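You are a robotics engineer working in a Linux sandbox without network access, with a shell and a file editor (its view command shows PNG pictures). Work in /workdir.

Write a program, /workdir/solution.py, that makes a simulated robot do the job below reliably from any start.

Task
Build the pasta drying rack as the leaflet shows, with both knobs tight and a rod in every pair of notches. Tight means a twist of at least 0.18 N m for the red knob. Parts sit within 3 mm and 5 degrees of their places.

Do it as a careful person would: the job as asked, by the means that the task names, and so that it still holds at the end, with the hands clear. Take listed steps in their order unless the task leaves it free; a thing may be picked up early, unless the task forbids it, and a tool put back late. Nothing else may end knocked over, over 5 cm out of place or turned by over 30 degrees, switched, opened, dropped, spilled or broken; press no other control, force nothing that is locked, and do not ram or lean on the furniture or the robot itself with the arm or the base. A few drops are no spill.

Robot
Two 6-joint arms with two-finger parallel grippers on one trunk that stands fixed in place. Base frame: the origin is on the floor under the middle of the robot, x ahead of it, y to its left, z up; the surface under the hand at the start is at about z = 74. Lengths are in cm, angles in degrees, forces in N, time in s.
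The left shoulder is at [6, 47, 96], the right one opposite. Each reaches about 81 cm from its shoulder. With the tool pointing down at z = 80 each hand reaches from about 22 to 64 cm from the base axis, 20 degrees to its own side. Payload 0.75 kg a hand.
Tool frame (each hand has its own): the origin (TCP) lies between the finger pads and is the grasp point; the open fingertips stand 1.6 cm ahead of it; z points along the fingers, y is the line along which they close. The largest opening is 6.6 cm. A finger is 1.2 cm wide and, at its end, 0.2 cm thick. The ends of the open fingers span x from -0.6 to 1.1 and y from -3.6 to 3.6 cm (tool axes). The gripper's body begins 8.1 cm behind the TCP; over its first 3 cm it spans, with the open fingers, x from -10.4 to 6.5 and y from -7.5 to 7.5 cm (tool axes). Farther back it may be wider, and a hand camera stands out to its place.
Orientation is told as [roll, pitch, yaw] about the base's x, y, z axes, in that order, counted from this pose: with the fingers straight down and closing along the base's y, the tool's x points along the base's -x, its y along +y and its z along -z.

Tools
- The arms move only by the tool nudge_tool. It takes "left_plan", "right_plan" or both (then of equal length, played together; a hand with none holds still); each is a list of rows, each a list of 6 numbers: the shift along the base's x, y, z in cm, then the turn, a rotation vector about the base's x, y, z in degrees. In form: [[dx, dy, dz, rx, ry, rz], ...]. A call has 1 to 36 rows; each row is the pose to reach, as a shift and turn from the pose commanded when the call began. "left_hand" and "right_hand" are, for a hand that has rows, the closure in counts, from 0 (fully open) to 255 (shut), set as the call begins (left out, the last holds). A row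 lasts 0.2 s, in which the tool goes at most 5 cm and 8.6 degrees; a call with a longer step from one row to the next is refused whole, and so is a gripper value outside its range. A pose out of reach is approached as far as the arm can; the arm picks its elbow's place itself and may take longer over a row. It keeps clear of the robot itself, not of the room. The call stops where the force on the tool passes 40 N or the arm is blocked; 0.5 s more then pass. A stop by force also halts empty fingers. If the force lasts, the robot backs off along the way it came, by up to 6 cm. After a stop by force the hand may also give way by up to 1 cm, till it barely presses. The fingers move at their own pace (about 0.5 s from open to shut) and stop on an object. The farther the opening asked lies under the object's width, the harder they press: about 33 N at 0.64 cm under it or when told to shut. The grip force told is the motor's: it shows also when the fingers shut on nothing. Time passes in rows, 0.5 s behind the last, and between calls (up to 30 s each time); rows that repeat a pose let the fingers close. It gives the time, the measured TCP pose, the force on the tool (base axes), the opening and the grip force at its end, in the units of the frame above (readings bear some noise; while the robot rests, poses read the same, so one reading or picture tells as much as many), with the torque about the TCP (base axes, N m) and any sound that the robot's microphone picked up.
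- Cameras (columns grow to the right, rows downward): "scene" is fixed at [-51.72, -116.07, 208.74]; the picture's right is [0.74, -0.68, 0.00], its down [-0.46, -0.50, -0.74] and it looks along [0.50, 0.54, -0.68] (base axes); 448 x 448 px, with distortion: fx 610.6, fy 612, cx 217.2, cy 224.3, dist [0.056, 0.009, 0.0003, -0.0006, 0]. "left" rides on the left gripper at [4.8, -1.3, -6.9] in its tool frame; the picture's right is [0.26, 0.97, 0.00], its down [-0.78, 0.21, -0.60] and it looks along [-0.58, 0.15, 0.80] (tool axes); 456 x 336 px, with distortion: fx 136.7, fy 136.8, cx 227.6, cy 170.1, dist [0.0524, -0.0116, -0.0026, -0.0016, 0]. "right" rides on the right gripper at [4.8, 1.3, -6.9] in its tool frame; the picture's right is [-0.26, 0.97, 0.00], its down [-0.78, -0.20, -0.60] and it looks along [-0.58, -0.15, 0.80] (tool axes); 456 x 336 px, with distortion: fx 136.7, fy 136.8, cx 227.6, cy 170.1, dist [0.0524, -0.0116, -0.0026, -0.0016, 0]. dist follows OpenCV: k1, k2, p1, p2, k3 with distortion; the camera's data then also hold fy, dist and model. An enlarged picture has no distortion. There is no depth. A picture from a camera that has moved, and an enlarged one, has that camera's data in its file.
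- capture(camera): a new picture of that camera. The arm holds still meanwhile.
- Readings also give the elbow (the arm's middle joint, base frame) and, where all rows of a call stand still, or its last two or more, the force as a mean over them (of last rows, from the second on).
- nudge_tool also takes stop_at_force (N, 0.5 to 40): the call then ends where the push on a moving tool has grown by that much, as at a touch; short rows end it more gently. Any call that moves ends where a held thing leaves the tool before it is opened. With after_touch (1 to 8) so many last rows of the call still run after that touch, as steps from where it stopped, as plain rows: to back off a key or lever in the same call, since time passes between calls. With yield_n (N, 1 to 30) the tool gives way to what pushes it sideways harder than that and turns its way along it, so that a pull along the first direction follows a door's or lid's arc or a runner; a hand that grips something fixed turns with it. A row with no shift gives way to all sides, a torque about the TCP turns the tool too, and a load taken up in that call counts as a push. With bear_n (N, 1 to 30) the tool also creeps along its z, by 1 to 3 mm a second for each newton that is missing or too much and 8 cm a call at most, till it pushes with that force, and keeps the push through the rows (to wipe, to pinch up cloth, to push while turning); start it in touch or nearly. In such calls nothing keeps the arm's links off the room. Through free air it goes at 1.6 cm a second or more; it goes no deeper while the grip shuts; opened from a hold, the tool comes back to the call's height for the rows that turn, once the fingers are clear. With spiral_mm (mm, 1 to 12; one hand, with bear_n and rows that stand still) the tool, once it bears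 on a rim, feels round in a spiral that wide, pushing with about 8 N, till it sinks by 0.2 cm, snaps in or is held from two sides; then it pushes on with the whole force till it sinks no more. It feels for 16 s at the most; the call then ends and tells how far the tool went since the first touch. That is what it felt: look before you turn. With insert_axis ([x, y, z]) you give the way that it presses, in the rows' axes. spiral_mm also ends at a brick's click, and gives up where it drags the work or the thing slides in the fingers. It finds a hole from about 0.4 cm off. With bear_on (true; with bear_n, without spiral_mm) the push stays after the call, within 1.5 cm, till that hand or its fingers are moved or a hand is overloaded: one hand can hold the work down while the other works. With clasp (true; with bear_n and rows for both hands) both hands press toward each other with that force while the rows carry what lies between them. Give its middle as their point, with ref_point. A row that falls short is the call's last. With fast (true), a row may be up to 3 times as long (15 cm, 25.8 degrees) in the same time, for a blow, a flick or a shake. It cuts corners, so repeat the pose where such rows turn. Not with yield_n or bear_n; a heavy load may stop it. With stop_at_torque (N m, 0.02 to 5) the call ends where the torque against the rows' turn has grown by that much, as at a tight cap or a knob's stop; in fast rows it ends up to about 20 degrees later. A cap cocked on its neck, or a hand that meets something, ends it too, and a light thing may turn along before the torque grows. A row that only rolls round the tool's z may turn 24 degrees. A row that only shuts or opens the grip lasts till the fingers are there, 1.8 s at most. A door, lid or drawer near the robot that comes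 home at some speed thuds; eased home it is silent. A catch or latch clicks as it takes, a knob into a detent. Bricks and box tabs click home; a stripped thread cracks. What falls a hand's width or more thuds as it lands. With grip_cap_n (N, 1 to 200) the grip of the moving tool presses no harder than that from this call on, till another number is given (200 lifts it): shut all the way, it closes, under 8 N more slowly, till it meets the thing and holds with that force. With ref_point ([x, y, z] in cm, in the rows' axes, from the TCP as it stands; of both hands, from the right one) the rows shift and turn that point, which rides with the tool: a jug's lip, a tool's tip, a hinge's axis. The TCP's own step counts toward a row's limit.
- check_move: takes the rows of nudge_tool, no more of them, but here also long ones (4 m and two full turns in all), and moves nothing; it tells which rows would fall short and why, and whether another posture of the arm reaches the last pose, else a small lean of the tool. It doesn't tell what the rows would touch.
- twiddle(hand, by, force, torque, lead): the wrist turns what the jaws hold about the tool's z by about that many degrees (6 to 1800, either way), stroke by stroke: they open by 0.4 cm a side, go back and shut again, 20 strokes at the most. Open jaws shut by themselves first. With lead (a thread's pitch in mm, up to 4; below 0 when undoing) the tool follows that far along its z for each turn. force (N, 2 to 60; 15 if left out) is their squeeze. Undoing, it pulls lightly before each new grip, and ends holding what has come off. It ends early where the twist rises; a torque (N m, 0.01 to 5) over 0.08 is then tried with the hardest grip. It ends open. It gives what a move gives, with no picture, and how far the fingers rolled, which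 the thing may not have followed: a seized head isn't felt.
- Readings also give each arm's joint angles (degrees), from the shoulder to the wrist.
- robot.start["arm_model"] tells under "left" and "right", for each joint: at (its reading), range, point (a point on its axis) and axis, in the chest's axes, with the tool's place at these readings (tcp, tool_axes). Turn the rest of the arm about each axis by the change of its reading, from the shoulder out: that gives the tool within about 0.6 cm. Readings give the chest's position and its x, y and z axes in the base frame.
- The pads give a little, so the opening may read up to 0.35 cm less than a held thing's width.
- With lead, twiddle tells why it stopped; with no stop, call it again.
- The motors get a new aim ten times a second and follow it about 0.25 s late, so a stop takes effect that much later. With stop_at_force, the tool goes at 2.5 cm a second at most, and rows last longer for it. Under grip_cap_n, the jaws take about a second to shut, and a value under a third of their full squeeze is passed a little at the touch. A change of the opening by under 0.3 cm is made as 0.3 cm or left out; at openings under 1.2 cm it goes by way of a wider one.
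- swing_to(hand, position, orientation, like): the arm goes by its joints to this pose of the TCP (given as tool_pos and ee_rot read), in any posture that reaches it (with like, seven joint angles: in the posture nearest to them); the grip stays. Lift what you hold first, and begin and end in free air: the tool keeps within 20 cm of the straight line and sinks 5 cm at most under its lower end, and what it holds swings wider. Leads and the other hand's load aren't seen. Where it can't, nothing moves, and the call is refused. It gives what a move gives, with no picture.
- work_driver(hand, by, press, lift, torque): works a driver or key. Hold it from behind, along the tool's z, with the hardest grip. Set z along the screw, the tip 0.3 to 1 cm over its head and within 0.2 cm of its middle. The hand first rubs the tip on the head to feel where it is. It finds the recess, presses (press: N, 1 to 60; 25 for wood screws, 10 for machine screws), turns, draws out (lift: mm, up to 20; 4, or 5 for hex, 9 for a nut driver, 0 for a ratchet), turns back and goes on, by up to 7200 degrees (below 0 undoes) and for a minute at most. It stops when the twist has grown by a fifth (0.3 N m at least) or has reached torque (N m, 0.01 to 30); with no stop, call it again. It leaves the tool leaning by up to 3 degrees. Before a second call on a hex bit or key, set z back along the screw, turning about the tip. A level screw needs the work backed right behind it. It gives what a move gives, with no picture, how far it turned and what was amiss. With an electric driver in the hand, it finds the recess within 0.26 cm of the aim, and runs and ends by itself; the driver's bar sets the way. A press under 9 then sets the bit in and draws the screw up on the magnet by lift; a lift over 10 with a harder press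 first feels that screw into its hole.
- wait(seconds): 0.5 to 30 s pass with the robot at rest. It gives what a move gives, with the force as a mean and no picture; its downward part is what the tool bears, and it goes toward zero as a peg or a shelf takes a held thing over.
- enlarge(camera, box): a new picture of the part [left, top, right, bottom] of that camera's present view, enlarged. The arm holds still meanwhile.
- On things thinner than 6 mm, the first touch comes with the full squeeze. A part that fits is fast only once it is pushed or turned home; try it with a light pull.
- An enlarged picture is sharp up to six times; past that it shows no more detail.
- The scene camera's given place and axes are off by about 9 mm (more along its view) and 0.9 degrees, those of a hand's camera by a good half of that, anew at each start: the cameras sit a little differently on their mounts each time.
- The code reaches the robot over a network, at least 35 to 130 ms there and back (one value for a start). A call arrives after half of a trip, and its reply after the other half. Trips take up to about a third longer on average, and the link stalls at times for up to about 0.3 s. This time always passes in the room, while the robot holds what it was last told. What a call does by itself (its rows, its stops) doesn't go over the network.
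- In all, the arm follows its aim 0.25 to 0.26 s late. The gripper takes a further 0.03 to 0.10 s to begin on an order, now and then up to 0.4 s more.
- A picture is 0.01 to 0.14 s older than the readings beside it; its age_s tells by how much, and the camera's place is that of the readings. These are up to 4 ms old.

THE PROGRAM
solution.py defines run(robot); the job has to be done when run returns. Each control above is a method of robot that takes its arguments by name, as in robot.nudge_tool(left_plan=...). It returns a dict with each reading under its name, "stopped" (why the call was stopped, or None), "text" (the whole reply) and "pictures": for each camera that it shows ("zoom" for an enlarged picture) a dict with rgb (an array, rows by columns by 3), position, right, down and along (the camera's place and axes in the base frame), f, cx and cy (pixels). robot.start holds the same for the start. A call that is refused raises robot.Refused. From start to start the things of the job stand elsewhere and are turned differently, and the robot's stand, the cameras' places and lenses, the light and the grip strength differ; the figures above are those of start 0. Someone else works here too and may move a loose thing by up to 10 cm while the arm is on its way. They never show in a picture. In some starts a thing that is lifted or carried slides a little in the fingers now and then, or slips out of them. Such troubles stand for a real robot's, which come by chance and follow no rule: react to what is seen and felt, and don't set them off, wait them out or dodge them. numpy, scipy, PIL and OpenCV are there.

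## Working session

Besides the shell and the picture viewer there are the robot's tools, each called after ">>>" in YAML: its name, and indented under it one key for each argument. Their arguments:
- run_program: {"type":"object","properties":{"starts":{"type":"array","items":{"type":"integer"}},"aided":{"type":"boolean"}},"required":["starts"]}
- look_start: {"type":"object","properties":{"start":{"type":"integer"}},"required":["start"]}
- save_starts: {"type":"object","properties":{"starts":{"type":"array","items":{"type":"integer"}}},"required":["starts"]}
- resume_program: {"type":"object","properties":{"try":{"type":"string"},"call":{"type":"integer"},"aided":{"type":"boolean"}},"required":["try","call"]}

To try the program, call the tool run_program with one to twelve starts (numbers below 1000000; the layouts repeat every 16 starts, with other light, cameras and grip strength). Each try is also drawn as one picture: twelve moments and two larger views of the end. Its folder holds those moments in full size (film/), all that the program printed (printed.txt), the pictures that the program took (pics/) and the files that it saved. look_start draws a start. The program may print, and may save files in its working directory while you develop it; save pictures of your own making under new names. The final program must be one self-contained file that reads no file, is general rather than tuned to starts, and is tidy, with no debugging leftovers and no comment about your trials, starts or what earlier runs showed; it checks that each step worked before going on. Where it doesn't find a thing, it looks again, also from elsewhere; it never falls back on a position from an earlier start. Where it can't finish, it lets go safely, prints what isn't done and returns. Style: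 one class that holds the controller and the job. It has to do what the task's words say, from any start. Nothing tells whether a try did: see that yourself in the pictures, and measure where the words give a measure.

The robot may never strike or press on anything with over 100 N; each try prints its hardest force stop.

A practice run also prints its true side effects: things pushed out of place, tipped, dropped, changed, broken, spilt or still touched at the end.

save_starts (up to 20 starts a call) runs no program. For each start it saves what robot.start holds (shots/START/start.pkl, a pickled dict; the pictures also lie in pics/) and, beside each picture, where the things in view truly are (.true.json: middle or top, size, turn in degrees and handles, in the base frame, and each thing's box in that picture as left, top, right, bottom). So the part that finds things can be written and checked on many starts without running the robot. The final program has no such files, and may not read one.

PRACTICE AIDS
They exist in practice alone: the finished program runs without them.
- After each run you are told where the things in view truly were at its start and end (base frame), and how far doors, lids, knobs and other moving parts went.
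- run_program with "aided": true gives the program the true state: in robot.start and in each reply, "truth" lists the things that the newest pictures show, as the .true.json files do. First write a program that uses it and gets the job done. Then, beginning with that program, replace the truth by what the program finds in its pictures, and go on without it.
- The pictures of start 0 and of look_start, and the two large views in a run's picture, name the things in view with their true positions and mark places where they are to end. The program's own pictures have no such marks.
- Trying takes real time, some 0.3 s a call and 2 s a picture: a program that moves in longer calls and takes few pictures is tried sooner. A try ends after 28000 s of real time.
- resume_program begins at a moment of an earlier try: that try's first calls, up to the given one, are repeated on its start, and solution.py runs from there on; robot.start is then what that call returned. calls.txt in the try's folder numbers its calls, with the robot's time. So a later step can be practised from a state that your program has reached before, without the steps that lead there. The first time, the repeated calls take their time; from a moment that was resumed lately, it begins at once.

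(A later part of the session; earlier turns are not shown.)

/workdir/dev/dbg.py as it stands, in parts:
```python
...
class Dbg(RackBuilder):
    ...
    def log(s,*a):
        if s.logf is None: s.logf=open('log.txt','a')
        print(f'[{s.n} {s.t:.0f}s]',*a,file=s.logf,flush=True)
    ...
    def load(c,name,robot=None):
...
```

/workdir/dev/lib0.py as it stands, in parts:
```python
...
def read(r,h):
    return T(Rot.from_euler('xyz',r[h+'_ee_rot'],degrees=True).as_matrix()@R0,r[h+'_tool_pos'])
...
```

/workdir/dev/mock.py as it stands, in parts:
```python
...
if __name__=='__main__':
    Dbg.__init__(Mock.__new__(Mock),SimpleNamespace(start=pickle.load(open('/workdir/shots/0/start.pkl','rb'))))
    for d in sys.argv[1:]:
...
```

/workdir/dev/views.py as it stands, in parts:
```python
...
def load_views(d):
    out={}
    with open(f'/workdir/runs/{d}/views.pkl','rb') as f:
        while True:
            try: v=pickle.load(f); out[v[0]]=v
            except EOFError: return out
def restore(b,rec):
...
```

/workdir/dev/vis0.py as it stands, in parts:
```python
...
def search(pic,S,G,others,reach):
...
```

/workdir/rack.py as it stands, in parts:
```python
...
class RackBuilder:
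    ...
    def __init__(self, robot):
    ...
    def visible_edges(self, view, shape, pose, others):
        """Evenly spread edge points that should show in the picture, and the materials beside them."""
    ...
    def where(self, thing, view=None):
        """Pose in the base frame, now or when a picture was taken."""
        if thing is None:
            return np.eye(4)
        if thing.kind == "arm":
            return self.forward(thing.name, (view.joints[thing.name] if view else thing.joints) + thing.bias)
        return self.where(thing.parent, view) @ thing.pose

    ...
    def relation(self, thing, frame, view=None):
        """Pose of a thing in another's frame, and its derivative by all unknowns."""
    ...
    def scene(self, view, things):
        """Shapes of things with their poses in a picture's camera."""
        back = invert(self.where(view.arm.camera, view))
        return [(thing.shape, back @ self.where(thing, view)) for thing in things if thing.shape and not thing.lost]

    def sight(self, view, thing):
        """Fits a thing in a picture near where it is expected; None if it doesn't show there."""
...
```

View /tmp/m.png

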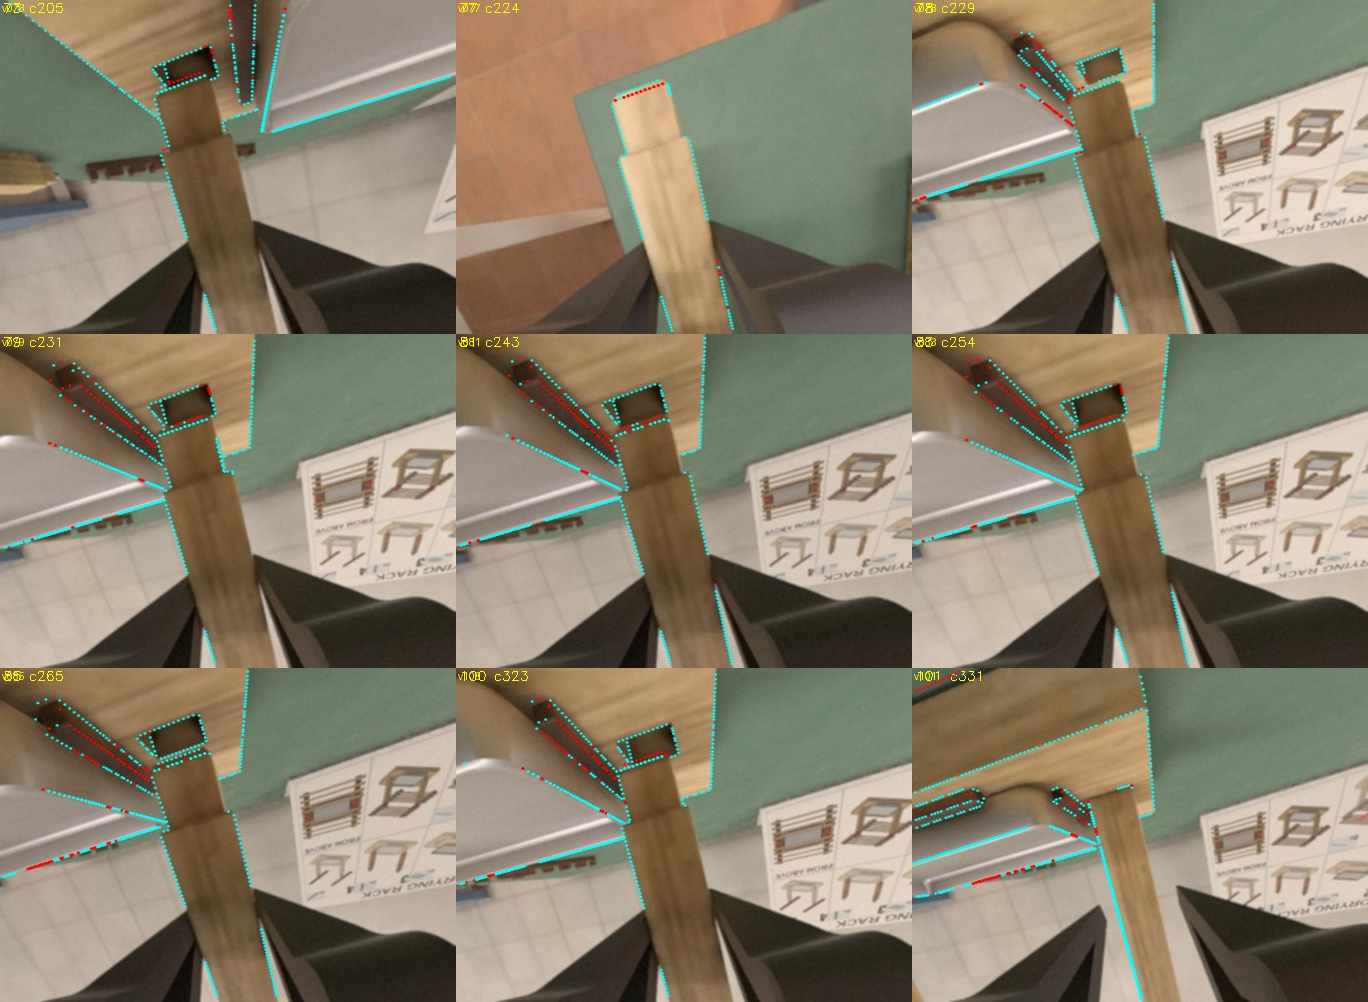

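```bash
cd /workdir; for s in 17 19 20 21 22 23 24 25 26 27; do echo "-- $s"; grep -h 'FILL \|LOWERED\|THREAD\|FILLED' runs/027_start$s/log.txt | sed 's/^\[[^]]*\] //; s/  */ /g; s/\[ /[/g; s/ \]/]/g' | awk '/^FILL /{k=$2;next} /LOWERED|THREAD/{printf "%s %s%s %s %s| ",substr(k,1,1),substr($2,1,1),$3,$4,$5;next} {printf "=%s | ",$4}'; echo; done
```

```text
-- 17
t T[-0.08 -0.04 -0.08| =0.11 | u T[0.11 0.04 -0.05| =0.05 | u T[0.32 -0.03 -0.03| =0.11 | b T[0.09 -0.06 0.1| =0.11 | b T[0.06 0. 0.04| =0.07 | k T[-0.18 -0.12 0.56| =s.dump(f'f{sum(x.part | 
-- 19
t F[0.23 0.06 0.46| t F[0.26 0.13 0.46| t T[0.12 0.07 0.16| =0.26 | u T[0.16 0.04 -0.12| =0.17 | u T[0.2 0.16 -0.04| =0.24 | b T[0.18 0.01 0.05| =0.09 | b T[0.02 0.04 -0.06| =0.14 | k T[0.02 -0.08 0.55| =s.dump(f'f{sum(x.part | 
-- 20
t T[0.04 -0.01 -0.12| =0.26 | u T[0.18 0.13 0.03| =0.20 | u T[0.26 0.02 0.03| =0.10 | b T[-0.09 -0.05 -0.05| =0.09 | b T[-0.1 -0.08 0.04| =0.04 | k T[0.15 0.05 0.56| =s.dump(f'f{sum(x.part | 
-- 21
t T[-0.02 0.07 -0.04| =0.17 | u F[0.38 0.21 1.92| u T[0.26 0.05 -0.03| =0.13 | u T[0.15 0.07 -0.04| =0.20 | b T[0.04 0.05 0.02| =0.03 | b T[0.16 -0.24 0.07| =0.04 | k T[0.06 -0.03 0.5| =s.dump(f'f{sum(x.part | 
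-- 22
t T[-0.08 -0.07 -0.15| =0.19 | u T[0.23 0.11 -0.04| =0.15 | u T[0.19 0.1 -0.04| =0.18 | b T[0.28 0.03 0.01| =0.07 | b T[-0.02 -0.05 0.11| =0.08 | k T[0.14 -0.09 0.49| =s.dump(f'f{sum(x.part | 
-- 23
t T[-0. 0.06 0.04| =0.33 | u T[0.21 0.18 -0.09| =0.21 | u F[0.48 0.19 1.78| u T[0.15 0.02 -0.08| =0.15 | b T[0.04 0.06 -0.03| =0.10 | b T[0.07 -0.06 0.02| =0.05 | k F[0.04 -0.01 1.58| k T[-0.09 0.05 0.59| =s.dump(f'f{sum(x.part | 
-- 24
t T[0.15 0.11 0.16| =0.35 | u T[0.33 -0.05 -0.| =0.08 | u F[0.45 -0.17 1.79| u F[0.64 -0.05 1.75| u F[0.45 -0.22 1.78| u F[0.41 -0.02 1.79| u T[0.24 -0.04 0.01| =0.10 | b F[0.37 0. 0.7| t T[0.01 -0.02 0.02| =0.22 | b T[0.17 0.04 0.06| =0.08 | b T[-0.11 -0.01 0.12| =0.10 | k T[0.15 -0.2 0.55| =s.dump(f'f{sum(x.part | 
-- 25
t F[0.19 0.02 0.42| t T[0.07 0.02 -0.03| =0.18 | u T[0.16 0.11 0.02| =0.12 | u F[0.62 0.11 1.74| u T[0.14 -0.01 -0.04| =0.02 | b T[-0.06 0. 0.03| =0.05 | b T[0.16 0.03 0.09| =0.11 | k T[0.04 0.04 0.57| =s.dump(f'f{sum(x.part | 
-- 26
t T[-0.01 -0.02 -0.05| =0.17 | u F[0.68 0.07 1.78| u T[0.29 0.06 0.05| =0.11 | u F[0.68 0.17 0.72| u F[1.02 -0.01 1.18| u T[0.16 -0.03 -0.07| =0.13 | b T[0.1 -0.03 -0.04| =0.05 | b T[0.17 -0.02 0.02| =0.05 | k T[-0.07 -0.02 0.52| =s.dump(f'f{sum(x.part | 
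-- 27
t F[0.23 0. 0.45| t F[0.35 0.03 0.42| t T[0.06 0.07 -0.| =0.19 | u T[0.16 0. -0.07| =0.06 | u F[0.33 0.19 1.91| u F[0.41 0.33 1.9| u F[0.53 0.03 1.8| u F[0.44 0.07 1.85| u F[0.46 0.03 1.83| u T[0.39 0.06 -0.09| =0.16 | b T[0.11 -0.11 -0.11| =0.15 | b T[0.13 0.21 0.02| =0.07 | k T[0.2 -0.09 0.54| =s.dump(f'f{sum(x.part | 
```

```bash
cd /workdir/dev; cat > /tmp/m3.py <<'E'
from views import *
Dbg.__init__(Dbg.__new__(Dbg),SimpleNamespace(start=pickle.load(open('/workdir/shots/0/start.pkl','rb'))))
import re
for s in (17,19,20,21,22,23,24,25,26,27):
    d=f'027_start{s}'; V=load_views(d); b=Dbg.load(f'/workdir/runs/{d}/f05.pkl'); final=b.where(b.base); bias=b.right.bias.copy(); cam=b.right.camera.pose.copy()
    L=open(f'/workdir/runs/{d}/log.txt').read().split('\n'); last=None; out=[]
    for l in L:
        m=re.search(r'v (\d+) base',l)
        if m: last=int(m[1])
        if 'FILL ' in l: kind=l.split()[-1]
        if 'LOWERED' in l and kind=='upright': out.append((last,'True' in l))
    for i,ok in out:
        v=restore(b,V[i+1]); est=b.where(b.base); v=restore(b,V[i]); up=b.right.load
        C=b.where(b.right.camera,v); ray=C[:3,2]*(1,1,0); ray/=np.linalg.norm(ray)
        # free fit of the base in this picture, with the final calibration
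        b.right.bias=bias; b.right.camera.pose=cam; b.put(b.base,None,final,0.15,0.3); C=b.where(b.right.camera,v)
        f=b.sight(v,b.base); W=C@f.pose
        seat=min(b.seats[1:3],key=lambda s:np.linalg.norm((final@s.pose)[:3,3]-C[:3,3]))
        e=(W@seat.pose)[:3,3]-(final@seat.pose)[:3,3]; e2=(est@seat.pose)[:3,3]-(final@seat.pose)[:3,3]
        print(s,i,ok,'est-final radial %.2f'%(e2@ray),' free fit radial %.2f z %.2f'%(e@ray,e[2]),'cam h %.1f d %.1f'%(C[2,3]-76.6,((final@seat.pose)[:3,3]-C[:3,3])@ray), 'sd',np.sqrt(np.diag(np.linalg.inv(f.information+1e-3*np.eye(6))))[:3])
E
PYTHONPATH=.:$PYTHONPATH python3 /tmp/m3.py
```

```text
17 47 True est-final radial -0.22  free fit radial -0.10 z -0.00 cam h 4.3 d 8.9 sd [0.04 0.08 0.08]
17 53 True est-final radial -0.11  free fit radial -0.16 z -0.04 cam h 4.2 d 9.1 sd [0.04 0.07 0.12]
19 48 True est-final radial -0.02  free fit radial -0.08 z -0.09 cam h 5.0 d 8.9 sd [0.04 0.06 0.13]
19 54 True est-final radial -0.12  free fit radial -0.14 z -0.09 cam h 6.2 d 9.2 sd [0.05 0.09 0.18]
20 38 True est-final radial -0.11  free fit radial -0.13 z -0.15 cam h 4.6 d 9.1 sd [0.04 0.09 0.1 ]
20 44 True est-final radial -0.13  free fit radial -0.05 z -0.00 cam h 4.5 d 9.0 sd [0.04 0.07 0.12]
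21 44 False est-final radial -0.10  free fit radial -0.22 z -0.02 cam h 4.7 d 9.8 sd [0.04 0.07 0.13]
21 46 True est-final radial -0.10  free fit radial -0.22 z 0.02 cam h 4.5 d 9.7 sd [0.04 0.06 0.12]
21 52 True est-final radial -0.27  free fit radial -0.26 z 0.06 cam h 4.8 d 9.6 sd [0.04 0.08 0.12]
22 52 True est-final radial -0.07  free fit radial -0.08 z -0.04 cam h 4.6 d 9.2 sd [0.04 0.06 0.12]
22 71 True est-final radial -0.14  free fit radial -0.14 z 0.01 cam h 5.0 d 9.2 sd [0.04 0.07 0.09]
23 45 True est-final radial -0.25  free fit radial -0.20 z 0.00 cam h 5.9 d 9.3 sd [0.06 0.15 0.22]
23 51 False est-final radial -0.22  free fit radial -0.14 z 0.07 cam h 5.9 d 9.0 sd [0.05 0.11 0.19]
23 53 True est-final radial -0.23  free fit radial -0.15 z 0.05 cam h 5.2 d 8.9 sd [0.04 0.08 0.14]
24 55 True est-final radial -0.20  free fit radial -0.11 z 0.07 cam h 4.9 d 9.5 sd [0.04 0.08 0.14]
24 61 False est-final radial -0.34  free fit radial -0.19 z 0.03 cam h 5.0 d 9.5 sd [0.04 0.08 0.1 ]
24 63 False est-final radial -0.36  free fit radial -0.22 z 0.04 cam h 3.8 d 9.5 sd [0.04 0.07 0.1 ]
24 73 False est-final radial -0.32  free fit radial -0.20 z 0.06 cam h 4.7 d 9.7 sd [0.04 0.07 0.12]
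24 75 False est-final radial -0.34  free fit radial -0.19 z 0.02 cam h 4.7 d 9.8 sd [0.04 0.07 0.09]
24 77 True est-final radial -0.36  free fit radial -0.24 z 0.00 cam h 3.0 d 9.4 sd [0.03 0.07 0.08]
25 47 True est-final radial -0.12  free fit radial -0.20 z 0.06 cam h 5.5 d 9.1 sd [0.04 0.09 0.11]
25 68 False est-final radial -0.14  free fit radial -0.16 z 0.02 cam h 5.5 d 9.2 sd [0.04 0.07 0.14]
25 70 True est-final radial -0.16  free fit radial -0.16 z 0.02 cam h 4.3 d 8.9 sd [0.04 0.07 0.11]
26 40 False est-final radial -0.10  free fit radial -0.10 z -0.03 cam h 5.5 d 10.3 sd [0.04 0.08 0.15]
26 42 True est-final radial -0.10  free fit radial -0.07 z -0.06 cam h 4.2 d 10.0 sd [0.04 0.07 0.12]
26 48 False est-final radial -0.12  free fit radial -0.12 z 0.03 cam h 5.2 d 10.2 sd [0.04 0.07 0.09]
26 50 False est-final radial -0.11  free fit radial -0.08 z 0.03 cam h 4.7 d 10.2 sd [0.03 0.07 0.09]
26 61 True est-final radial -0.16  free fit radial -0.15 z 0.07 cam h 5.3 d 10.3 sd [0.04 0.07 0.1 ]
27 73 True est-final radial 0.08  free fit radial -0.02 z -0.07 cam h 4.7 d 9.5 sd [0.04 0.07 0.14]
27 79 False est-final radial -0.11  free fit radial -0.15 z 0.08 cam h 4.6 d 9.5 sd [0.04 0.07 0.11]
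27 81 False est-final radial -0.05  free fit radial -0.08 z 0.04 cam h 4.8 d 9.7 sd [0.04 0.07 0.11]
27 83 False est-final radial -0.09  free fit radial -0.12 z 0.05 cam h 4.5 d 9.6 sd [0.04 0.07 0.12]
27 85 False est-final radial -0.12  free fit radial -0.15 z 0.05 cam h 3.9 d 9.5 sd [0.03 0.07 0.08]
27 89 False est-final radial -0.13  free fit radial -0.15 z 0.05 cam h 3.4 d 9.2 sd [0.03 0.07 0.08]
27 100 True est-final radial -0.13  free fit radial -0.13 z 0.03 cam h 5.1 d 9.7 sd [0.04 0.07 0.12]
```

```bash
cd /workdir/dev; cat > /tmp/m4.py <<'E'
from views import *
Dbg.__init__(Dbg.__new__(Dbg),SimpleNamespace(start=pickle.load(open('/workdir/shots/0/start.pkl','rb'))))
T=[]
for s,i in ((24,61),(21,52),(27,79),(26,48)):
    d=f'027_start{s}'; V=load_views(d); b=Dbg.load(f'/workdir/runs/{d}/f05.pkl'); final=b.where(b.base); bias=b.right.bias.copy(); cam=b.right.camera.pose.copy()
    v=restore(b,V[i+1]); pose=b.right.load.pose if b.right.load else None
    v=restore(b,V[i]); up=b.right.load; up.pose=pose if pose is not None else up.pose
    b.right.bias=bias; b.right.camera.pose=cam; b.put(b.base,None,final,0.15,0.3)
    K=3; im=cv2.resize(np.clip(255*(v.image/255)**0.6,0,255).astype(np.uint8),None,fx=K,fy=K,interpolation=cv2.INTER_CUBIC)
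    f=b.sight(v,b.base)
    for t,P,c in ((b.base,b.relation(b.base,b.right.camera,v)[0],(255,0,0)),(b.base,f.pose,(0,255,255)),(up,b.relation(up,b.right.camera,v)[0],(0,255,0))):
        e=b.visible_edges(v,t.shape,P,b.scene(v,[x for x in b.things if x is not t]))
        for q in (e.pixels+0.5)*K-0.5: cv2.circle(im,(int(q[0]*8),int(q[1]*8)),10,c,-1,cv2.LINE_AA,3)
    T.append(im[60:600,230:930,::-1])
cv2.imwrite('/tmp/m.png',np.vstack([np.hstack(T[:2]),np.hstack(T[2:])]))
E
PYTHONPATH=.:$PYTHONPATH python3 /tmp/m4.py
```

```text
(no output)
```

View /tmp/m.png

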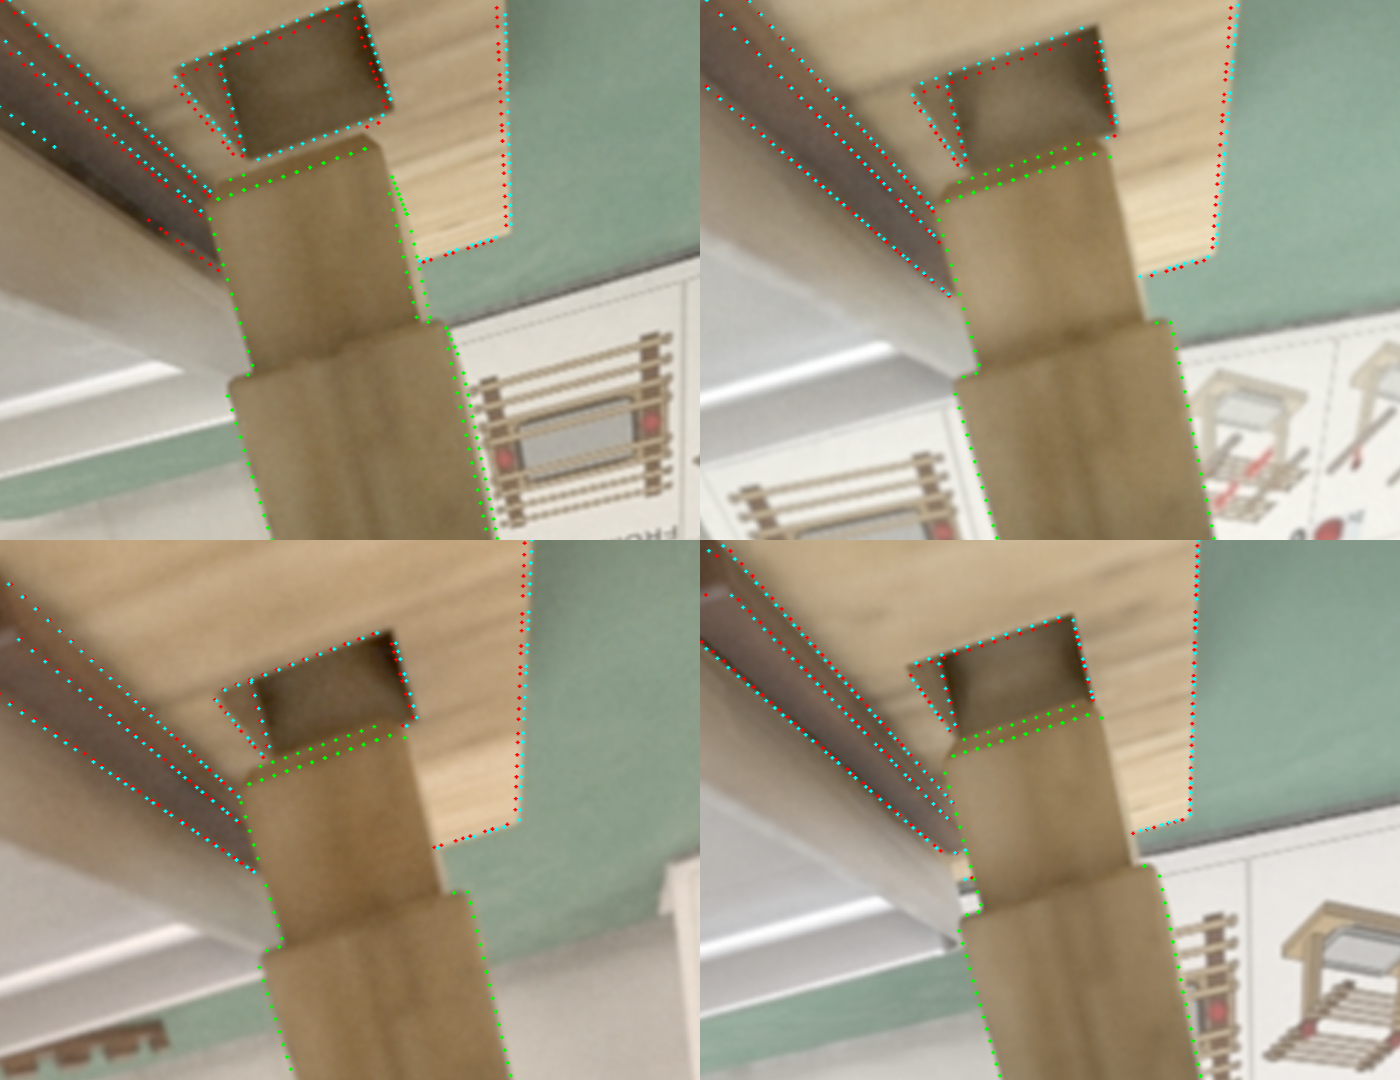

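```bash
cd /workdir; ls; wc -l src/*.py dev/*.py rack.py; cat src/a_head.py src/b_init.py
```

```text
__pycache__
dev
pics
rack.py
runs
shots
solution.py
src
start0
tab.py
   151 src/a_head.py
    30 src/b_init.py
    69 src/b_models.py
   182 src/c_vision.py
    38 src/d_kin.py
   145 src/e_state.py
   161 src/f_motion.py
   192 src/g_plan.py
   172 src/h_survey.py
   285 src/i_grasp.py
   156 src/j_site.py
   279 src/k_job.py
     3 dev/build.py
    24 dev/col.py
    26 dev/col2.py
   105 dev/dbg.py
    31 dev/dims.py
    20 dev/dims2.py
    40 dev/dims3.py
     3 dev/ed.py
    23 dev/err1.py
    29 dev/err2.py
    32 dev/fric.py
    26 dev/grip.py
    32 dev/grip2.py
    26 dev/kin1.py
    76 dev/lib0.py
    31 dev/mock.py
    12 dev/mont.py
    11 dev/qs.py
    14 dev/sag.py
    10 dev/t1.py
     6 dev/t2.py
    14 dev/t3.py
    14 dev/t4.py
    16 dev/t5.py
    15 dev/t6.py
    18 dev/t7.py
    26 dev/tdet.py
    23 dev/util.py
    27 dev/views.py
   132 dev/vis0.py
     7 dev/wrap.py
  1865 rack.py
  4597 total
"""Builds the pasta drying rack: tray, uprights, bearers, knobs and rods, in the leaflet's order.

Every part has a small 3-D model whose edges are fitted to the hand cameras' pictures. One Kalman
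filter holds the poses of the parts together with the joint offsets and camera mounts of both arms,
so the arms calibrate themselves while they work. Lengths are in cm, angles in radians unless named
otherwise, and a pose is a 4x4 matrix.
"""
from types import SimpleNamespace

import cv2
import numpy as np
from scipy.linalg import eigvalsh
from scipy.sparse.csgraph import shortest_path
from scipy.spatial.transform import Rotation

HANDS = ("right", "left")
TABLE_Z, PLATFORM_X, PLATFORM_Z, PLATFORM_MARGIN = 74.0, 16.5, 83.5, 2.0
SHOULDER = {"right": np.array([6.0, -47.0, 96.0]), "left": np.array([6.0, 47.0, 96.0])}
UPPER_ARM, FOREARM, HAND, ELBOW_BEND = np.hypot(30, 5.955), 30.0, 20.0, np.arctan2(5.955, 30)
JOINT_LIMITS = np.radians([[-100, -60, 2, -172, -102, -172], [100, 69, 172, 172, 123, 172]])
JOINT_SIGNS = {"right": np.ones(6), "left": np.array([-1, 1, 1, -1, 1, -1])}
JOINT_STICTION = np.radians([0.12, 0.73, 0.34, 0.12, 0.2, 0.15])
SMALLEST_STEP = np.radians([0.11, 0.05, 0.05, 0.06, 0.06, 0.1])
JOINT_STIFFNESS = 100 * np.array([43, 265, 300, 10, 37, 10.0])  # N cm per radian
TUCKED = np.radians([-10, 85])  # shoulder and elbow with the hand high and drawn in
JOINT_LEVERS = np.array([45, 45, 35, 15, 20, 10])
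TOOL_DOWN = np.diag([-1.0, 1.0, -1.0, 1.0])
MAX_OPENING = 6.6
FINGERTIP = np.array([0.3, 0.0, 1.46])
APPROACH, RELEASE, SITE_LIMIT = 6.0, 1.1, 40
PICTURE = np.array([456, 336])
CELL = 1 / 3
MAP_X, MAP_Y = np.meshgrid(np.arange(14, 92, CELL), np.arange(-95, 85, CELL), indexing="ij")

PINE, WALNUT, RED, STEEL, BLACK, ANY, GREEN = range(7)

BASE_TOP, SOCKET_X, SOCKET_HALF = 2.6, 11.5, 1.03
POST_LENGTH, FOOT_TENON, HEAD_TENON, STUD = 17.0, 2.0, 1.72, 0.8
BEARER_TOP, NOTCH_FLOOR, NOTCH_HALF = 1.8, 0.9, 0.55
NOTCHES = (3.2, 6.0, 8.8, 11.6)
ROD_RADIUS, CAUGHT = 0.5, 0.55  # CAUGHT: a knob's height over its bearer once the thread has taken

# Rough hulls for keeping clear: the corners of a box, and a radius round it.
HULLS = {"base": ((-14, -6.5, 0), (14, 6.5, 2.9), 0.0), "tray": ((-9, -5, 0), (9, 5, 1.8), 0.0),
         "upright": ((-1.3, -1.3, -2), (1.3, 1.3, 19.2), 0.0), "bearer": ((-12.9, -1.3, 0), (12.9, 1.3, 1.8), 0.0),
         "knob": ((-0.4, -0.4, 1.1), (0.4, 0.4, 1.1), 1.15), "rod": ((0, 0, -14), (0, 0, 14), 0.55)}
# Fitting: the leading point, its height over the seat at first touch and when let go, how well to aim, where to look
# from, how hard to press, how far the part may have slid in the fingers, and the points by which its seat is judged.
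FITTING = {kind: SimpleNamespace(**dict(zip("tip entry last play degrees view force slide marks".split(), values)))
           for kind, *values in (
               ("tray", (0, 0, 0), 0.6, -0.1, 0.12, 0.8, (0, 0, -2), 2, (2.5, 15), [(7, 4, 0), (-7, 4, 0), (0, -4, 0)]),
               ("upright", (0, 0, -FOOT_TENON), FOOT_TENON, -0.1, 0.08, 0.7, (0, 0, -3), 10, (2.5, 12), [(0, 0, 0), (0, 0, 5)]),
               ("bearer", (0, 0, 0), BEARER_TOP + STUD, -0.1, 0.08, 0.7, (0, 4, 0), 10, (1, 12), [(5, 0, 0), (-5, 0, 0)]),
               ("knob", (0, 0, 0), STUD, CAUGHT, 0.06, 1.0, (-2.5, 0, 0), 4, (0.4, 5), [(0, 0, 0), (0, 0, 2)]),
               ("rod", (0, 0, 0), 1.0, 0.15, 0.13, 0.45, (0, 0, -1), 0, (3, 15), [(0, 0, SOCKET_X), (0, 0, -SOCKET_X)]))}
MISFIT = 0.45
STROKE = 160  # degrees either way
TWIST_ASKED, TWIST_ENOUGH, TWIST_AIM = 0.18, 0.22, 0.27  # N m
PART_COUNTS = {"base": 1, "tray": 1, "upright": 2, "bearer": 2, "knob": 2, "rod": 8}


def shift(x=0.0, y=0.0, z=0.0):
    """Pose(s) of a pure translation."""
    place = np.stack(np.broadcast_arrays(x, y, z), -1)
    pose = np.tile(np.eye(4), place.shape[:-1] + (1, 1))
    pose[..., :3, 3] = place
    return pose


def turn(axis, angle):
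    """Pose(s) of a rotation about the x, y or z axis."""
    i, j = {"x": (1, 2), "y": (2, 0), "z": (0, 1)}[axis]
    pose = np.tile(np.eye(4), np.shape(angle) + (1, 1))
    pose[..., i, i] = pose[..., j, j] = np.cos(angle)
    pose[..., j, i] = np.sin(angle)
    pose[..., i, j] = -np.sin(angle)
    return pose


def spin(axis, degrees):
    return turn(axis, np.radians(degrees))


def invert(pose):
    return np.linalg.inv(pose)


def carry(pose, points):
    """Points of a frame, told in the frame that the pose(s) are given in."""
    return points @ np.swapaxes(pose[..., :3, :3], -1, -2) + pose[..., None, :3, 3]


def to_pose(twist):
    """Pose from a shift and a rotation vector."""
    pose = shift(*twist[:3])
    pose[:3, :3] = cv2.Rodrigues(np.array(twist[3:], float))[0]
    return pose


def to_twist(pose):
    return np.r_[pose[:3, 3], Rotation.from_matrix(pose[:3, :3]).as_rotvec()]


def gap(start, end):
    """Shift and turn, in the base's axes, that lead from one pose to another."""
    return np.r_[end[:3, 3] - start[:3, 3], Rotation.from_matrix(end[:3, :3] @ start[:3, :3].T).as_rotvec()]


def advance(pose, step):
    """The pose after a shift and turn given in the base's axes."""
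    moved = to_pose(step) @ pose
    moved[:3, 3] = pose[:3, 3] + step[:3]
    return moved


def adjoint(pose):
    """Matrix that takes a small twist from a frame to its parent frame."""
    matrix = np.zeros((6, 6))
    matrix[:3, :3] = matrix[3:, 3:] = pose[:3, :3]
    matrix[:3, 3:] = np.cross(pose[:3, 3], pose[:3, :3].T).T
    return matrix


def variance(shifts, degrees):
    """Covariance of a twist from the standard deviations of its shifts and turns."""
    return np.diag(np.r_[np.broadcast_to(shifts, 3), np.radians(np.broadcast_to(degrees, 3))] ** 2)


def upright_tool(x, y, z, yaw=0.0, lean=0.0):
    """Pose(s) of a tool that points down, turned by `yaw` and leaning forward by `lean` degrees."""
    return shift(x, y, z) @ spin("z", yaw) @ spin("y", -np.asarray(lean)) @ TOOL_DOWN


def ramp(value, zero, one):
    return np.clip((value - zero) / (one - zero), 0, 1)


# How each part shows from above: material, half length, half width, and the ways it can lie on the table.
LYING = {"base": (PINE, 14, 6.5, [np.eye(4)]), "tray": (STEEL, 9, 5, [np.eye(4)]),
         "upright": (PINE, 10.3, 1.3, [shift(z=1.3) @ spin("y", a) @ shift(z=-z) for a in (90, -90) for z in (7.5, 9.2)]),
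         "bearer": (WALNUT, 12.9, 1.3, [np.eye(4)]),
         "knob": (RED, 1.4, 1.4, [np.eye(4)]),
         "rod": (PINE, 14.6, 0.5, [shift(z=1.3) @ spin("y", 90)])}
# Further ways in which a part can lie after a fall.
TUMBLED = {"bearer": [shift(z=z) @ spin("x", a) @ shift(z=-0.9) for a, z in ((90, 1.3), (180, 0.9), (270, 1.3))],
           "knob": [shift(z=2.2) @ spin("x", 180), *(shift(z=1.5) @ spin("z", range(0, 360, 30)) @ spin("y", 90) @ shift(z=-1.1))]}
SYMMETRY = {kind: spin("z", np.arange(0, 360, step))
            for kind, step in dict(base=180, tray=180, upright=90, bearer=180, knob=30, rod=30).items()}
SYMMETRY["rod"] = np.vstack([SYMMETRY["rod"], spin("x", 180) @ SYMMETRY["rod"]])


class RackBuilder:
    """Finds the parts, plans and drives both arms, and does the job."""

    def __init__(self, robot):
        self.robot = robot
        self.random = np.random.default_rng(1)
        self.shapes = self.part_shapes()
        self.grasps = self.part_grasps()
        self.things, self.cov = [], np.zeros((0, 0))
        self.right, self.left = self.arms = [self.add(name, "arm") for name in HANDS]
        for arm in self.arms:
            arm.bias, arm.lag, arm.load = np.zeros(6), np.zeros(6), None
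            self.cov[arm.slot, arm.slot] = np.diag(np.radians([0.7, 0.3, 0.3, 2.2, 2.2, 2.2]) ** 2)
        self.note(robot.start)
        for arm in self.arms:
            picture = robot.start["pictures"][arm.name]
            axes = Rotation.from_matrix(np.column_stack([picture[key] for key in ("right", "down", "along")]))
            place = to_pose(np.r_[picture["position"], axes.as_rotvec()])
            tints = self.tints(picture["rgb"][20:170, 100:356])
            arm.green = arm.usual_green = np.median(tints[tints[:, 0] < np.percentile(tints[:, 0], 40)], 0)
            arm.lens = SimpleNamespace(focal=picture["f"], centre=np.array([picture["cx"], picture["cy"]]))
            arm.camera = self.add(f"{arm.name} camera", "camera")
            self.put(arm.camera, arm, invert(self.where(arm)) @ place, 0.4, 0.6)
        self.parts = [self.add(f"{kind} {i + 1}", kind) for kind, count in PART_COUNTS.items() for i in range(count)]
        self.base = self.parts[0]
        self.seats = self.rack_seats()
        self.table, self.to_leaflet, self.to_rest = None, np.full(MAP_X.shape, 99.0), np.full(MAP_X.shape, 99.0)
        self.reserved = np.zeros(MAP_X.shape, bool)
        self.stalls = 0
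```

```bash
cd /workdir; cat src/k_job.py
```

```text
    # ------------------------------------------------------------------ fitting the parts

    def target(self, seat):
        """Where a seat truly is, by the measured poses of the parts that it rests on."""
        poses = [self.where(on.part) @ invert(on.pose) @ seat.pose for on in seat.on]
        if len(poses) == 1:
            return poses[0]
        a, b = (poses[0] @ shift(z=SOCKET_X))[:3, 3], (poses[1] @ shift(z=-SOCKET_X))[:3, 3]
        pose = advance(poses[0], np.r_[(a + b) / 2 - poses[0][:3, 3], np.cross(poses[0][:3, 2], (a - b) / np.linalg.norm(a - b))])
        return pose @ shift(z=(invert(pose) @ self.where(self.base) @ seat.pose)[2, 3] / 2)

    def misfit(self, seat):
        """How far a seat's part is from its place."""
        marks = np.array(FITTING[seat.kind].marks)
        return np.linalg.norm(carry(self.where(seat.part), marks) - carry(self.target(seat), marks), axis=1).max()

    def look_at_rack(self, view):
        """Measures the rack's frame in a picture. Tells for each of its parts whether it showed."""
        moves = [(self.base, (0.04, 0.04, 0.003), (0.03, 0.03, 0.15), None)]
        for seat in self.seats[:5]:
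            if seat.part:
                moves.append((seat.part, 0.005, (0.1, 0.1, 0.3) if seat.kind == "upright" else 0.05, self.where(seat.part)))
        return {move[0].name: seen for move, seen in zip(moves, self.follow(view, moves))}

    def look_at_seat(self, seat):
        """Measures the held part and what it is to rest on, in one picture."""
        seen = self.look_at_rack(self.in_hand(self.right))
        if True not in seen.values() or all(seen[on.part.name] is False for on in seat.on):
            raise RuntimeError(f"{seat.on[0].part.name} is not where it was")
        if not self.holds_well(self.right):
            raise RuntimeError(f"{self.right.load.name} has slid in the fingers")

    def hover(self, seat, height, offset=(0, 0, 0)):
        """The tool's pose with the held part some height over its seat."""
        return shift(z=height) @ self.target(seat) @ invert(self.right.load.pose) @ shift(*offset)

    def height(self, seat):
        """How high the held part is over its seat."""
        return gap(self.hover(seat, 0), self.where(self.right))[2]

    def push(self, arm, point, force):
        """Presses down with a force at a point of the tool, then eases off."""
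        aim = arm.aim
        lead = self.give(arm, arm.joints, point, (0, 0, -force))
        if force and self.play(arm, [aim + lead * share for share in (0.33, 0.67, 1, 1)]):
            self.play(arm, [aim])

    def line_up(self, seat):
        """Brings the held part just over its seat. Returns its leading point, in the tool's frame."""
        arm, way = self.right, FITTING[seat.kind]
        tip = carry(arm.load.pose, np.array([way.tip]))[0]
        self.settle(arm, self.hover(seat, way.entry + 0.8), tip, (0.15, 0.15, 0.3), way.degrees, 2)
        self.look_at_seat(seat)
        self.settle(arm, self.hover(seat, way.entry + 0.35), tip, (way.play, way.play, 0.22), way.degrees, 5)
        return tip

    def lower_into(self, seat):
        """Lowers the held part into its seat. Tells whether it went all the way down."""
        arm, way, tip = self.right, FITTING[seat.kind], self.line_up(seat)
        for height in (way.entry - 0.7, way.last)[way.entry < 1.5:]:
            self.glide(arm, self.hover(seat, height), 0.25, free=False)
            if self.height(seat) > height + 0.3 and not way.force:
                self.glide(arm, self.hover(seat, height - 0.15), 0.25, free=False)
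            if self.height(seat) > height + 0.4:
                self.push(arm, tip, way.force / 2)
            if self.height(seat) > height + 0.4:
                return False
        self.push(arm, tip, way.force)
        return True

    def start_thread(self, seat):
        """Sets the held knob on its stud and turns it a little. Tells whether a light pull lifts the bearer along."""
        arm, knob, bearer = self.right, self.right.load, seat.on[0].part
        self.line_up(seat)
        self.raise_by(arm, 0.3 - self.height(seat), 0.15, free=False)
        self.roll(arm, np.degrees(arm.aim[5]) + 69, 23)
        rolled = turn("z", gap(self.where(knob), self.target(seat))[5])
        self.reframe(knob, rolled)
        for _ in range(3):
            if self.height(seat) < STUD + 0.35:
                self.glide(arm, self.hover(seat, STUD + 0.6), 0.3)
        view = self.photograph(arm)
        self.track(view, knob, (0.05, 0.006, 0.05), (0.3, 0.7, 0.12), self.where(arm))
        known, lying, fits = self.cov.copy(), bearer.pose, []
        lift = self.where(bearer)[:3, :3].T @ gap(self.hover(seat, CAUGHT), self.where(arm))[:3]
        self.loosen(bearer, (0.1, 0.1, 0.15), 1)
        for bearer.pose in (lying @ shift(*lift), lying):
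            fits += filter(None, [self.sight(view, bearer)])
        self.cov, fit = known, max(fits, key=lambda each: each.quality + each.weakest, default=None)
        if fit and (invert(fit.pose) @ self.relation(knob, arm.camera)[0])[2, 3] > BEARER_TOP + STUD + 0.1:
            self.reframe(knob, invert(rolled))
            return False
        self.glide(arm, self.hover(seat, CAUGHT - 0.15), 0.3, free=False)
        self.push(arm, (0, 0, 0), FITTING["knob"].force)
        return True

    def fit_part(self, seat):
        """Puts the part in the right hand into its seat."""
        arm, part, way = self.right, self.right.load, FITTING[seat.kind]
        cost, joints, symmetry = self.placings(arm, seat.kind, self.target(seat), invert(part.pose)[None], self.obstacles())
        if not np.isfinite(cost[0]):
            raise RuntimeError(f"{part.name} can't be fitted as it is held")
        self.reframe(part, invert(symmetry[0]))
        self.withdraw(self.left)
        self.travel(arm, joints[0])
        for _ in range(4):
            views = [self.hover(seat, way.entry + 1.2, np.multiply(way.view, (1, side, 1))) for side in (1, -1)]
            self.glide(arm, min(views, key=lambda pose: np.linalg.norm(pose[:3, 3] - SHOULDER["right"])))
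            self.look_at_seat(seat)
            if self.start_thread(seat) if seat.kind == "knob" else self.lower_into(seat):
                break
            self.raise_by(arm, way.entry + 1)
        else:
            raise RuntimeError(f"{part.name} does not go in")
        support = seat.on[0].part
        self.put(part, support, invert(self.where(support)) @ self.target(seat) @ shift(z=CAUGHT * (seat.kind == "knob")), 0.15, 1)
        seat.part, part.seat, arm.load = part, seat, None

    def regrip(self, seat):
        """Winds the open hand back round a knob and grips it again. Returns how high the knob stands over its bearer."""
        arm, knob = self.right, seat.part
        self.set_fingers(arm, 4.0)
        self.roll(arm, -STROKE, 23)
        view = self.photograph(arm)
        self.look_at_rack(view)
        if not self.track(view, knob, (0.01, 0.01, 0.08), 0.1) or np.linalg.norm(gap(self.target(seat), self.where(knob))[:2]) > 0.35:
            raise RuntimeError(f"{knob.name} is not on its stud")
        self.reframe(knob, turn("z", gap(self.where(knob), self.where(arm) @ TOOL_DOWN)[5]))
        self.settle(arm, self.where(knob) @ shift(z=1.95) @ TOOL_DOWN, (0, 0, 1), (0.1, 0.1, 0.25), 1.2, 3)
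        self.set_fingers(arm, 0)
        return gap(self.target(seat), self.where(knob))[2]

    def wring(self, friction):
        """Turns a gripped knob on by degrees while the twist rises. Returns the highest twist felt beyond the friction."""
        arm, twists = self.right, [0, 0]
        while len(twists) < 14 and twists[-1] < TWIST_AIM:
            self.roll(arm, np.degrees(arm.aim[5]) + 3, 3)
            twists.append(arm.twist - friction)
            if max(twists[:-2]) > max(TWIST_ENOUGH, *np.subtract(twists[-2:], 0.01)):
                break
        return max(twists)

    def tighten(self, seat):
        """Screws a knob down stroke by stroke, until the wrist feels the twist asked for."""
        arm, down, frictions, twists = self.right, False, [0.05], []
        if arm.gripping:
            self.roll(arm, STROKE, 23, stop_at_torque=0.12)
        else:
            joints = self.placings(arm, "knob", self.target(seat), self.grasps["knob"].poses[:1], self.obstacles(seat.part))[1]
            self.travel(arm, joints[0], 4.0)
        for _ in range(16):
            height = self.regrip(seat)
            if down and height < 0.25:
                twists.append(self.wring(np.median(frictions).clip(0, 0.15)))
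                if twists[-1] > TWIST_ENOUGH or sum(twist > TWIST_ASKED for twist in twists) > 2:
                    return
                if twists[-1] > 0.1:
                    continue
            down = not self.roll(arm, STROKE, 23 if height > 0.15 else 12, stop_at_torque=0.12) or height < 0.12
            if height > 0.15 and not down:
                frictions.append(arm.twist)
        raise RuntimeError(f"{seat.part.name} does not get tight")

    def fill(self, seat):
        """Fetches the handiest part of a seat's kind, fits it, lets go and sees that it sits."""
        def effort(part):
            self.level(part)
            if part.parent in self.arms or self.middle(part)[2] > TABLE_Z + 3:
                return -1 - (part.parent in self.arms)
            return min(self.pickings(arm, part.kind, self.where(part), self.obstacles(part)).min() for arm in self.arms)

        if not seat.part:
            loose = [part for part in self.parts if part.kind == seat.kind and not part.seat and not part.lost]
            if not loose:
                raise RuntimeError(f"no loose {seat.kind} is in sight")
            part = min(loose, key=effort)
            self.fetch(part, self.wanted(seat, self.target(seat), self.obstacles(part)), self.where(self.base))
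            self.fit_part(seat)
        if seat.kind == "knob":
            self.tighten(seat)
        seat.done = True
        if self.right.gripping:
            self.release(self.right)
            view = self.photograph(self.right)
            self.look_at_rack(view)
            if self.track(view, seat.part, 0.05, 0.3) is False or self.misfit(seat) > MISFIT:
                raise RuntimeError(f"{seat.part.name} seems not to sit")

    def inspect(self):
        """Looks the rack over from above, and empties the seats whose parts are gone or don't sit."""
        filled = [seat for seat in self.seats if seat.part]
        top = self.where(self.base) @ shift(z=BASE_TOP + (POST_LENGTH + 2) * (len(filled) > 1))
        looks = []
        for x, yaw in ((SOCKET_X - 2, 60), (2 - SOCKET_X, -60)):
            view = self.look_over((top @ shift(x))[:3, 3], 10, yaw)
            looks.append(self.look_at_rack(view))
            looks[-1].update({seat.part.name: self.track(view, seat.part, 0.04, 0.2) for seat in filled if seat.kind in ("knob", "rod")})
        if not any(True in look.values() for look in looks):
            self.base.lost = True
            return
        for seat in filled[::-1]:
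            part, seen = seat.part, [look[seat.part.name] for look in looks]
            gone = False in seen and True not in seen
            fast = seat.kind == "knob" and seat.done or any(on is seat for other in self.seats if other.part for on in other.on)
            if not fast and (gone or self.misfit(seat) > MISFIT + STUD * (seat.kind == "knob")):
                self.attach(part, None)
                seat.part, seat.done, part.seat, part.lost, part.fallen = None, False, None, gone, gone

    # ------------------------------------------------------------------ the job

    def recover(self):
        """After a setback: frees the hands, looks the rack over and searches the table for what is missing."""
        for arm in self.arms:
            if arm.gripping and not arm.load:
                self.release(arm)
        for arm in self.arms:
            if arm.load and self.stalls > 1:
                self.lay_aside(arm, self.where(self.base))
        moved = self.base.lost
        if not moved:
            self.inspect()
        if any(part.lost for part in self.parts):
            for arm in self.arms:
                self.withdraw(arm)
            moved = self.base.lost
            self.take_stock(self.survey(offset=(0, 0, 4, -3)[self.stalls % 4]))
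        if self.base.lost:
            raise RuntimeError("the base is not in sight")
        if moved:
            self.inspect()
        for part in self.parts:
            if part.fallen and not part.lost and part.parent is None and part.kind in TUMBLED:
                self.identify(part, part.spot, [self.look_over(self.middle(part), 7)])

    def assemble(self):
        """Does what is left of the leaflet's steps, and checks the whole."""
        if not self.seats[1].part:
            self.prepare_site()
        for seat in self.seats:
            if not seat.done:
                self.fill(seat)
        self.inspect()
        if self.base.lost or not all(seat.done for seat in self.seats):
            raise RuntimeError("a part has left its seat")

    def attempt(self, *steps):
        """Runs steps until one meets a setback. Tells whether all went through."""
        try:
            for step in steps:
                step()
            return True
        except (RuntimeError, ValueError, self.robot.Refused) as setback:
            print(f"Setback: {setback}")
            return False

    def clear_hands(self):
        for arm in self.arms:
            if arm.load:
                self.attempt(lambda: self.lay_aside(arm, self.where(self.base)))
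            if arm.gripping and not arm.load:
                self.release(arm)
        for arm in self.arms:
            self.attempt(lambda: self.withdraw(arm))

    def build(self):
        for arm in self.arms:
            self.anchor(arm)
        self.attempt(lambda: self.take_stock(self.survey()))
        furthest, steps = 0, [self.recover] * any(part.lost for part in self.parts) + [self.assemble]
        while self.stalls < 8 and not self.attempt(*steps):
            done, steps = sum(seat.done for seat in self.seats), [self.recover, self.assemble]
            self.stalls, furthest = 1 + self.stalls * (done <= furthest), max(done, furthest)
        self.clear_hands()
        missing = [seat.kind for seat in self.seats if not seat.done]
        print(f"Not done: {', '.join(missing)}" if missing else "The rack is built.")


def run(robot):
    RackBuilder(robot).build()
```

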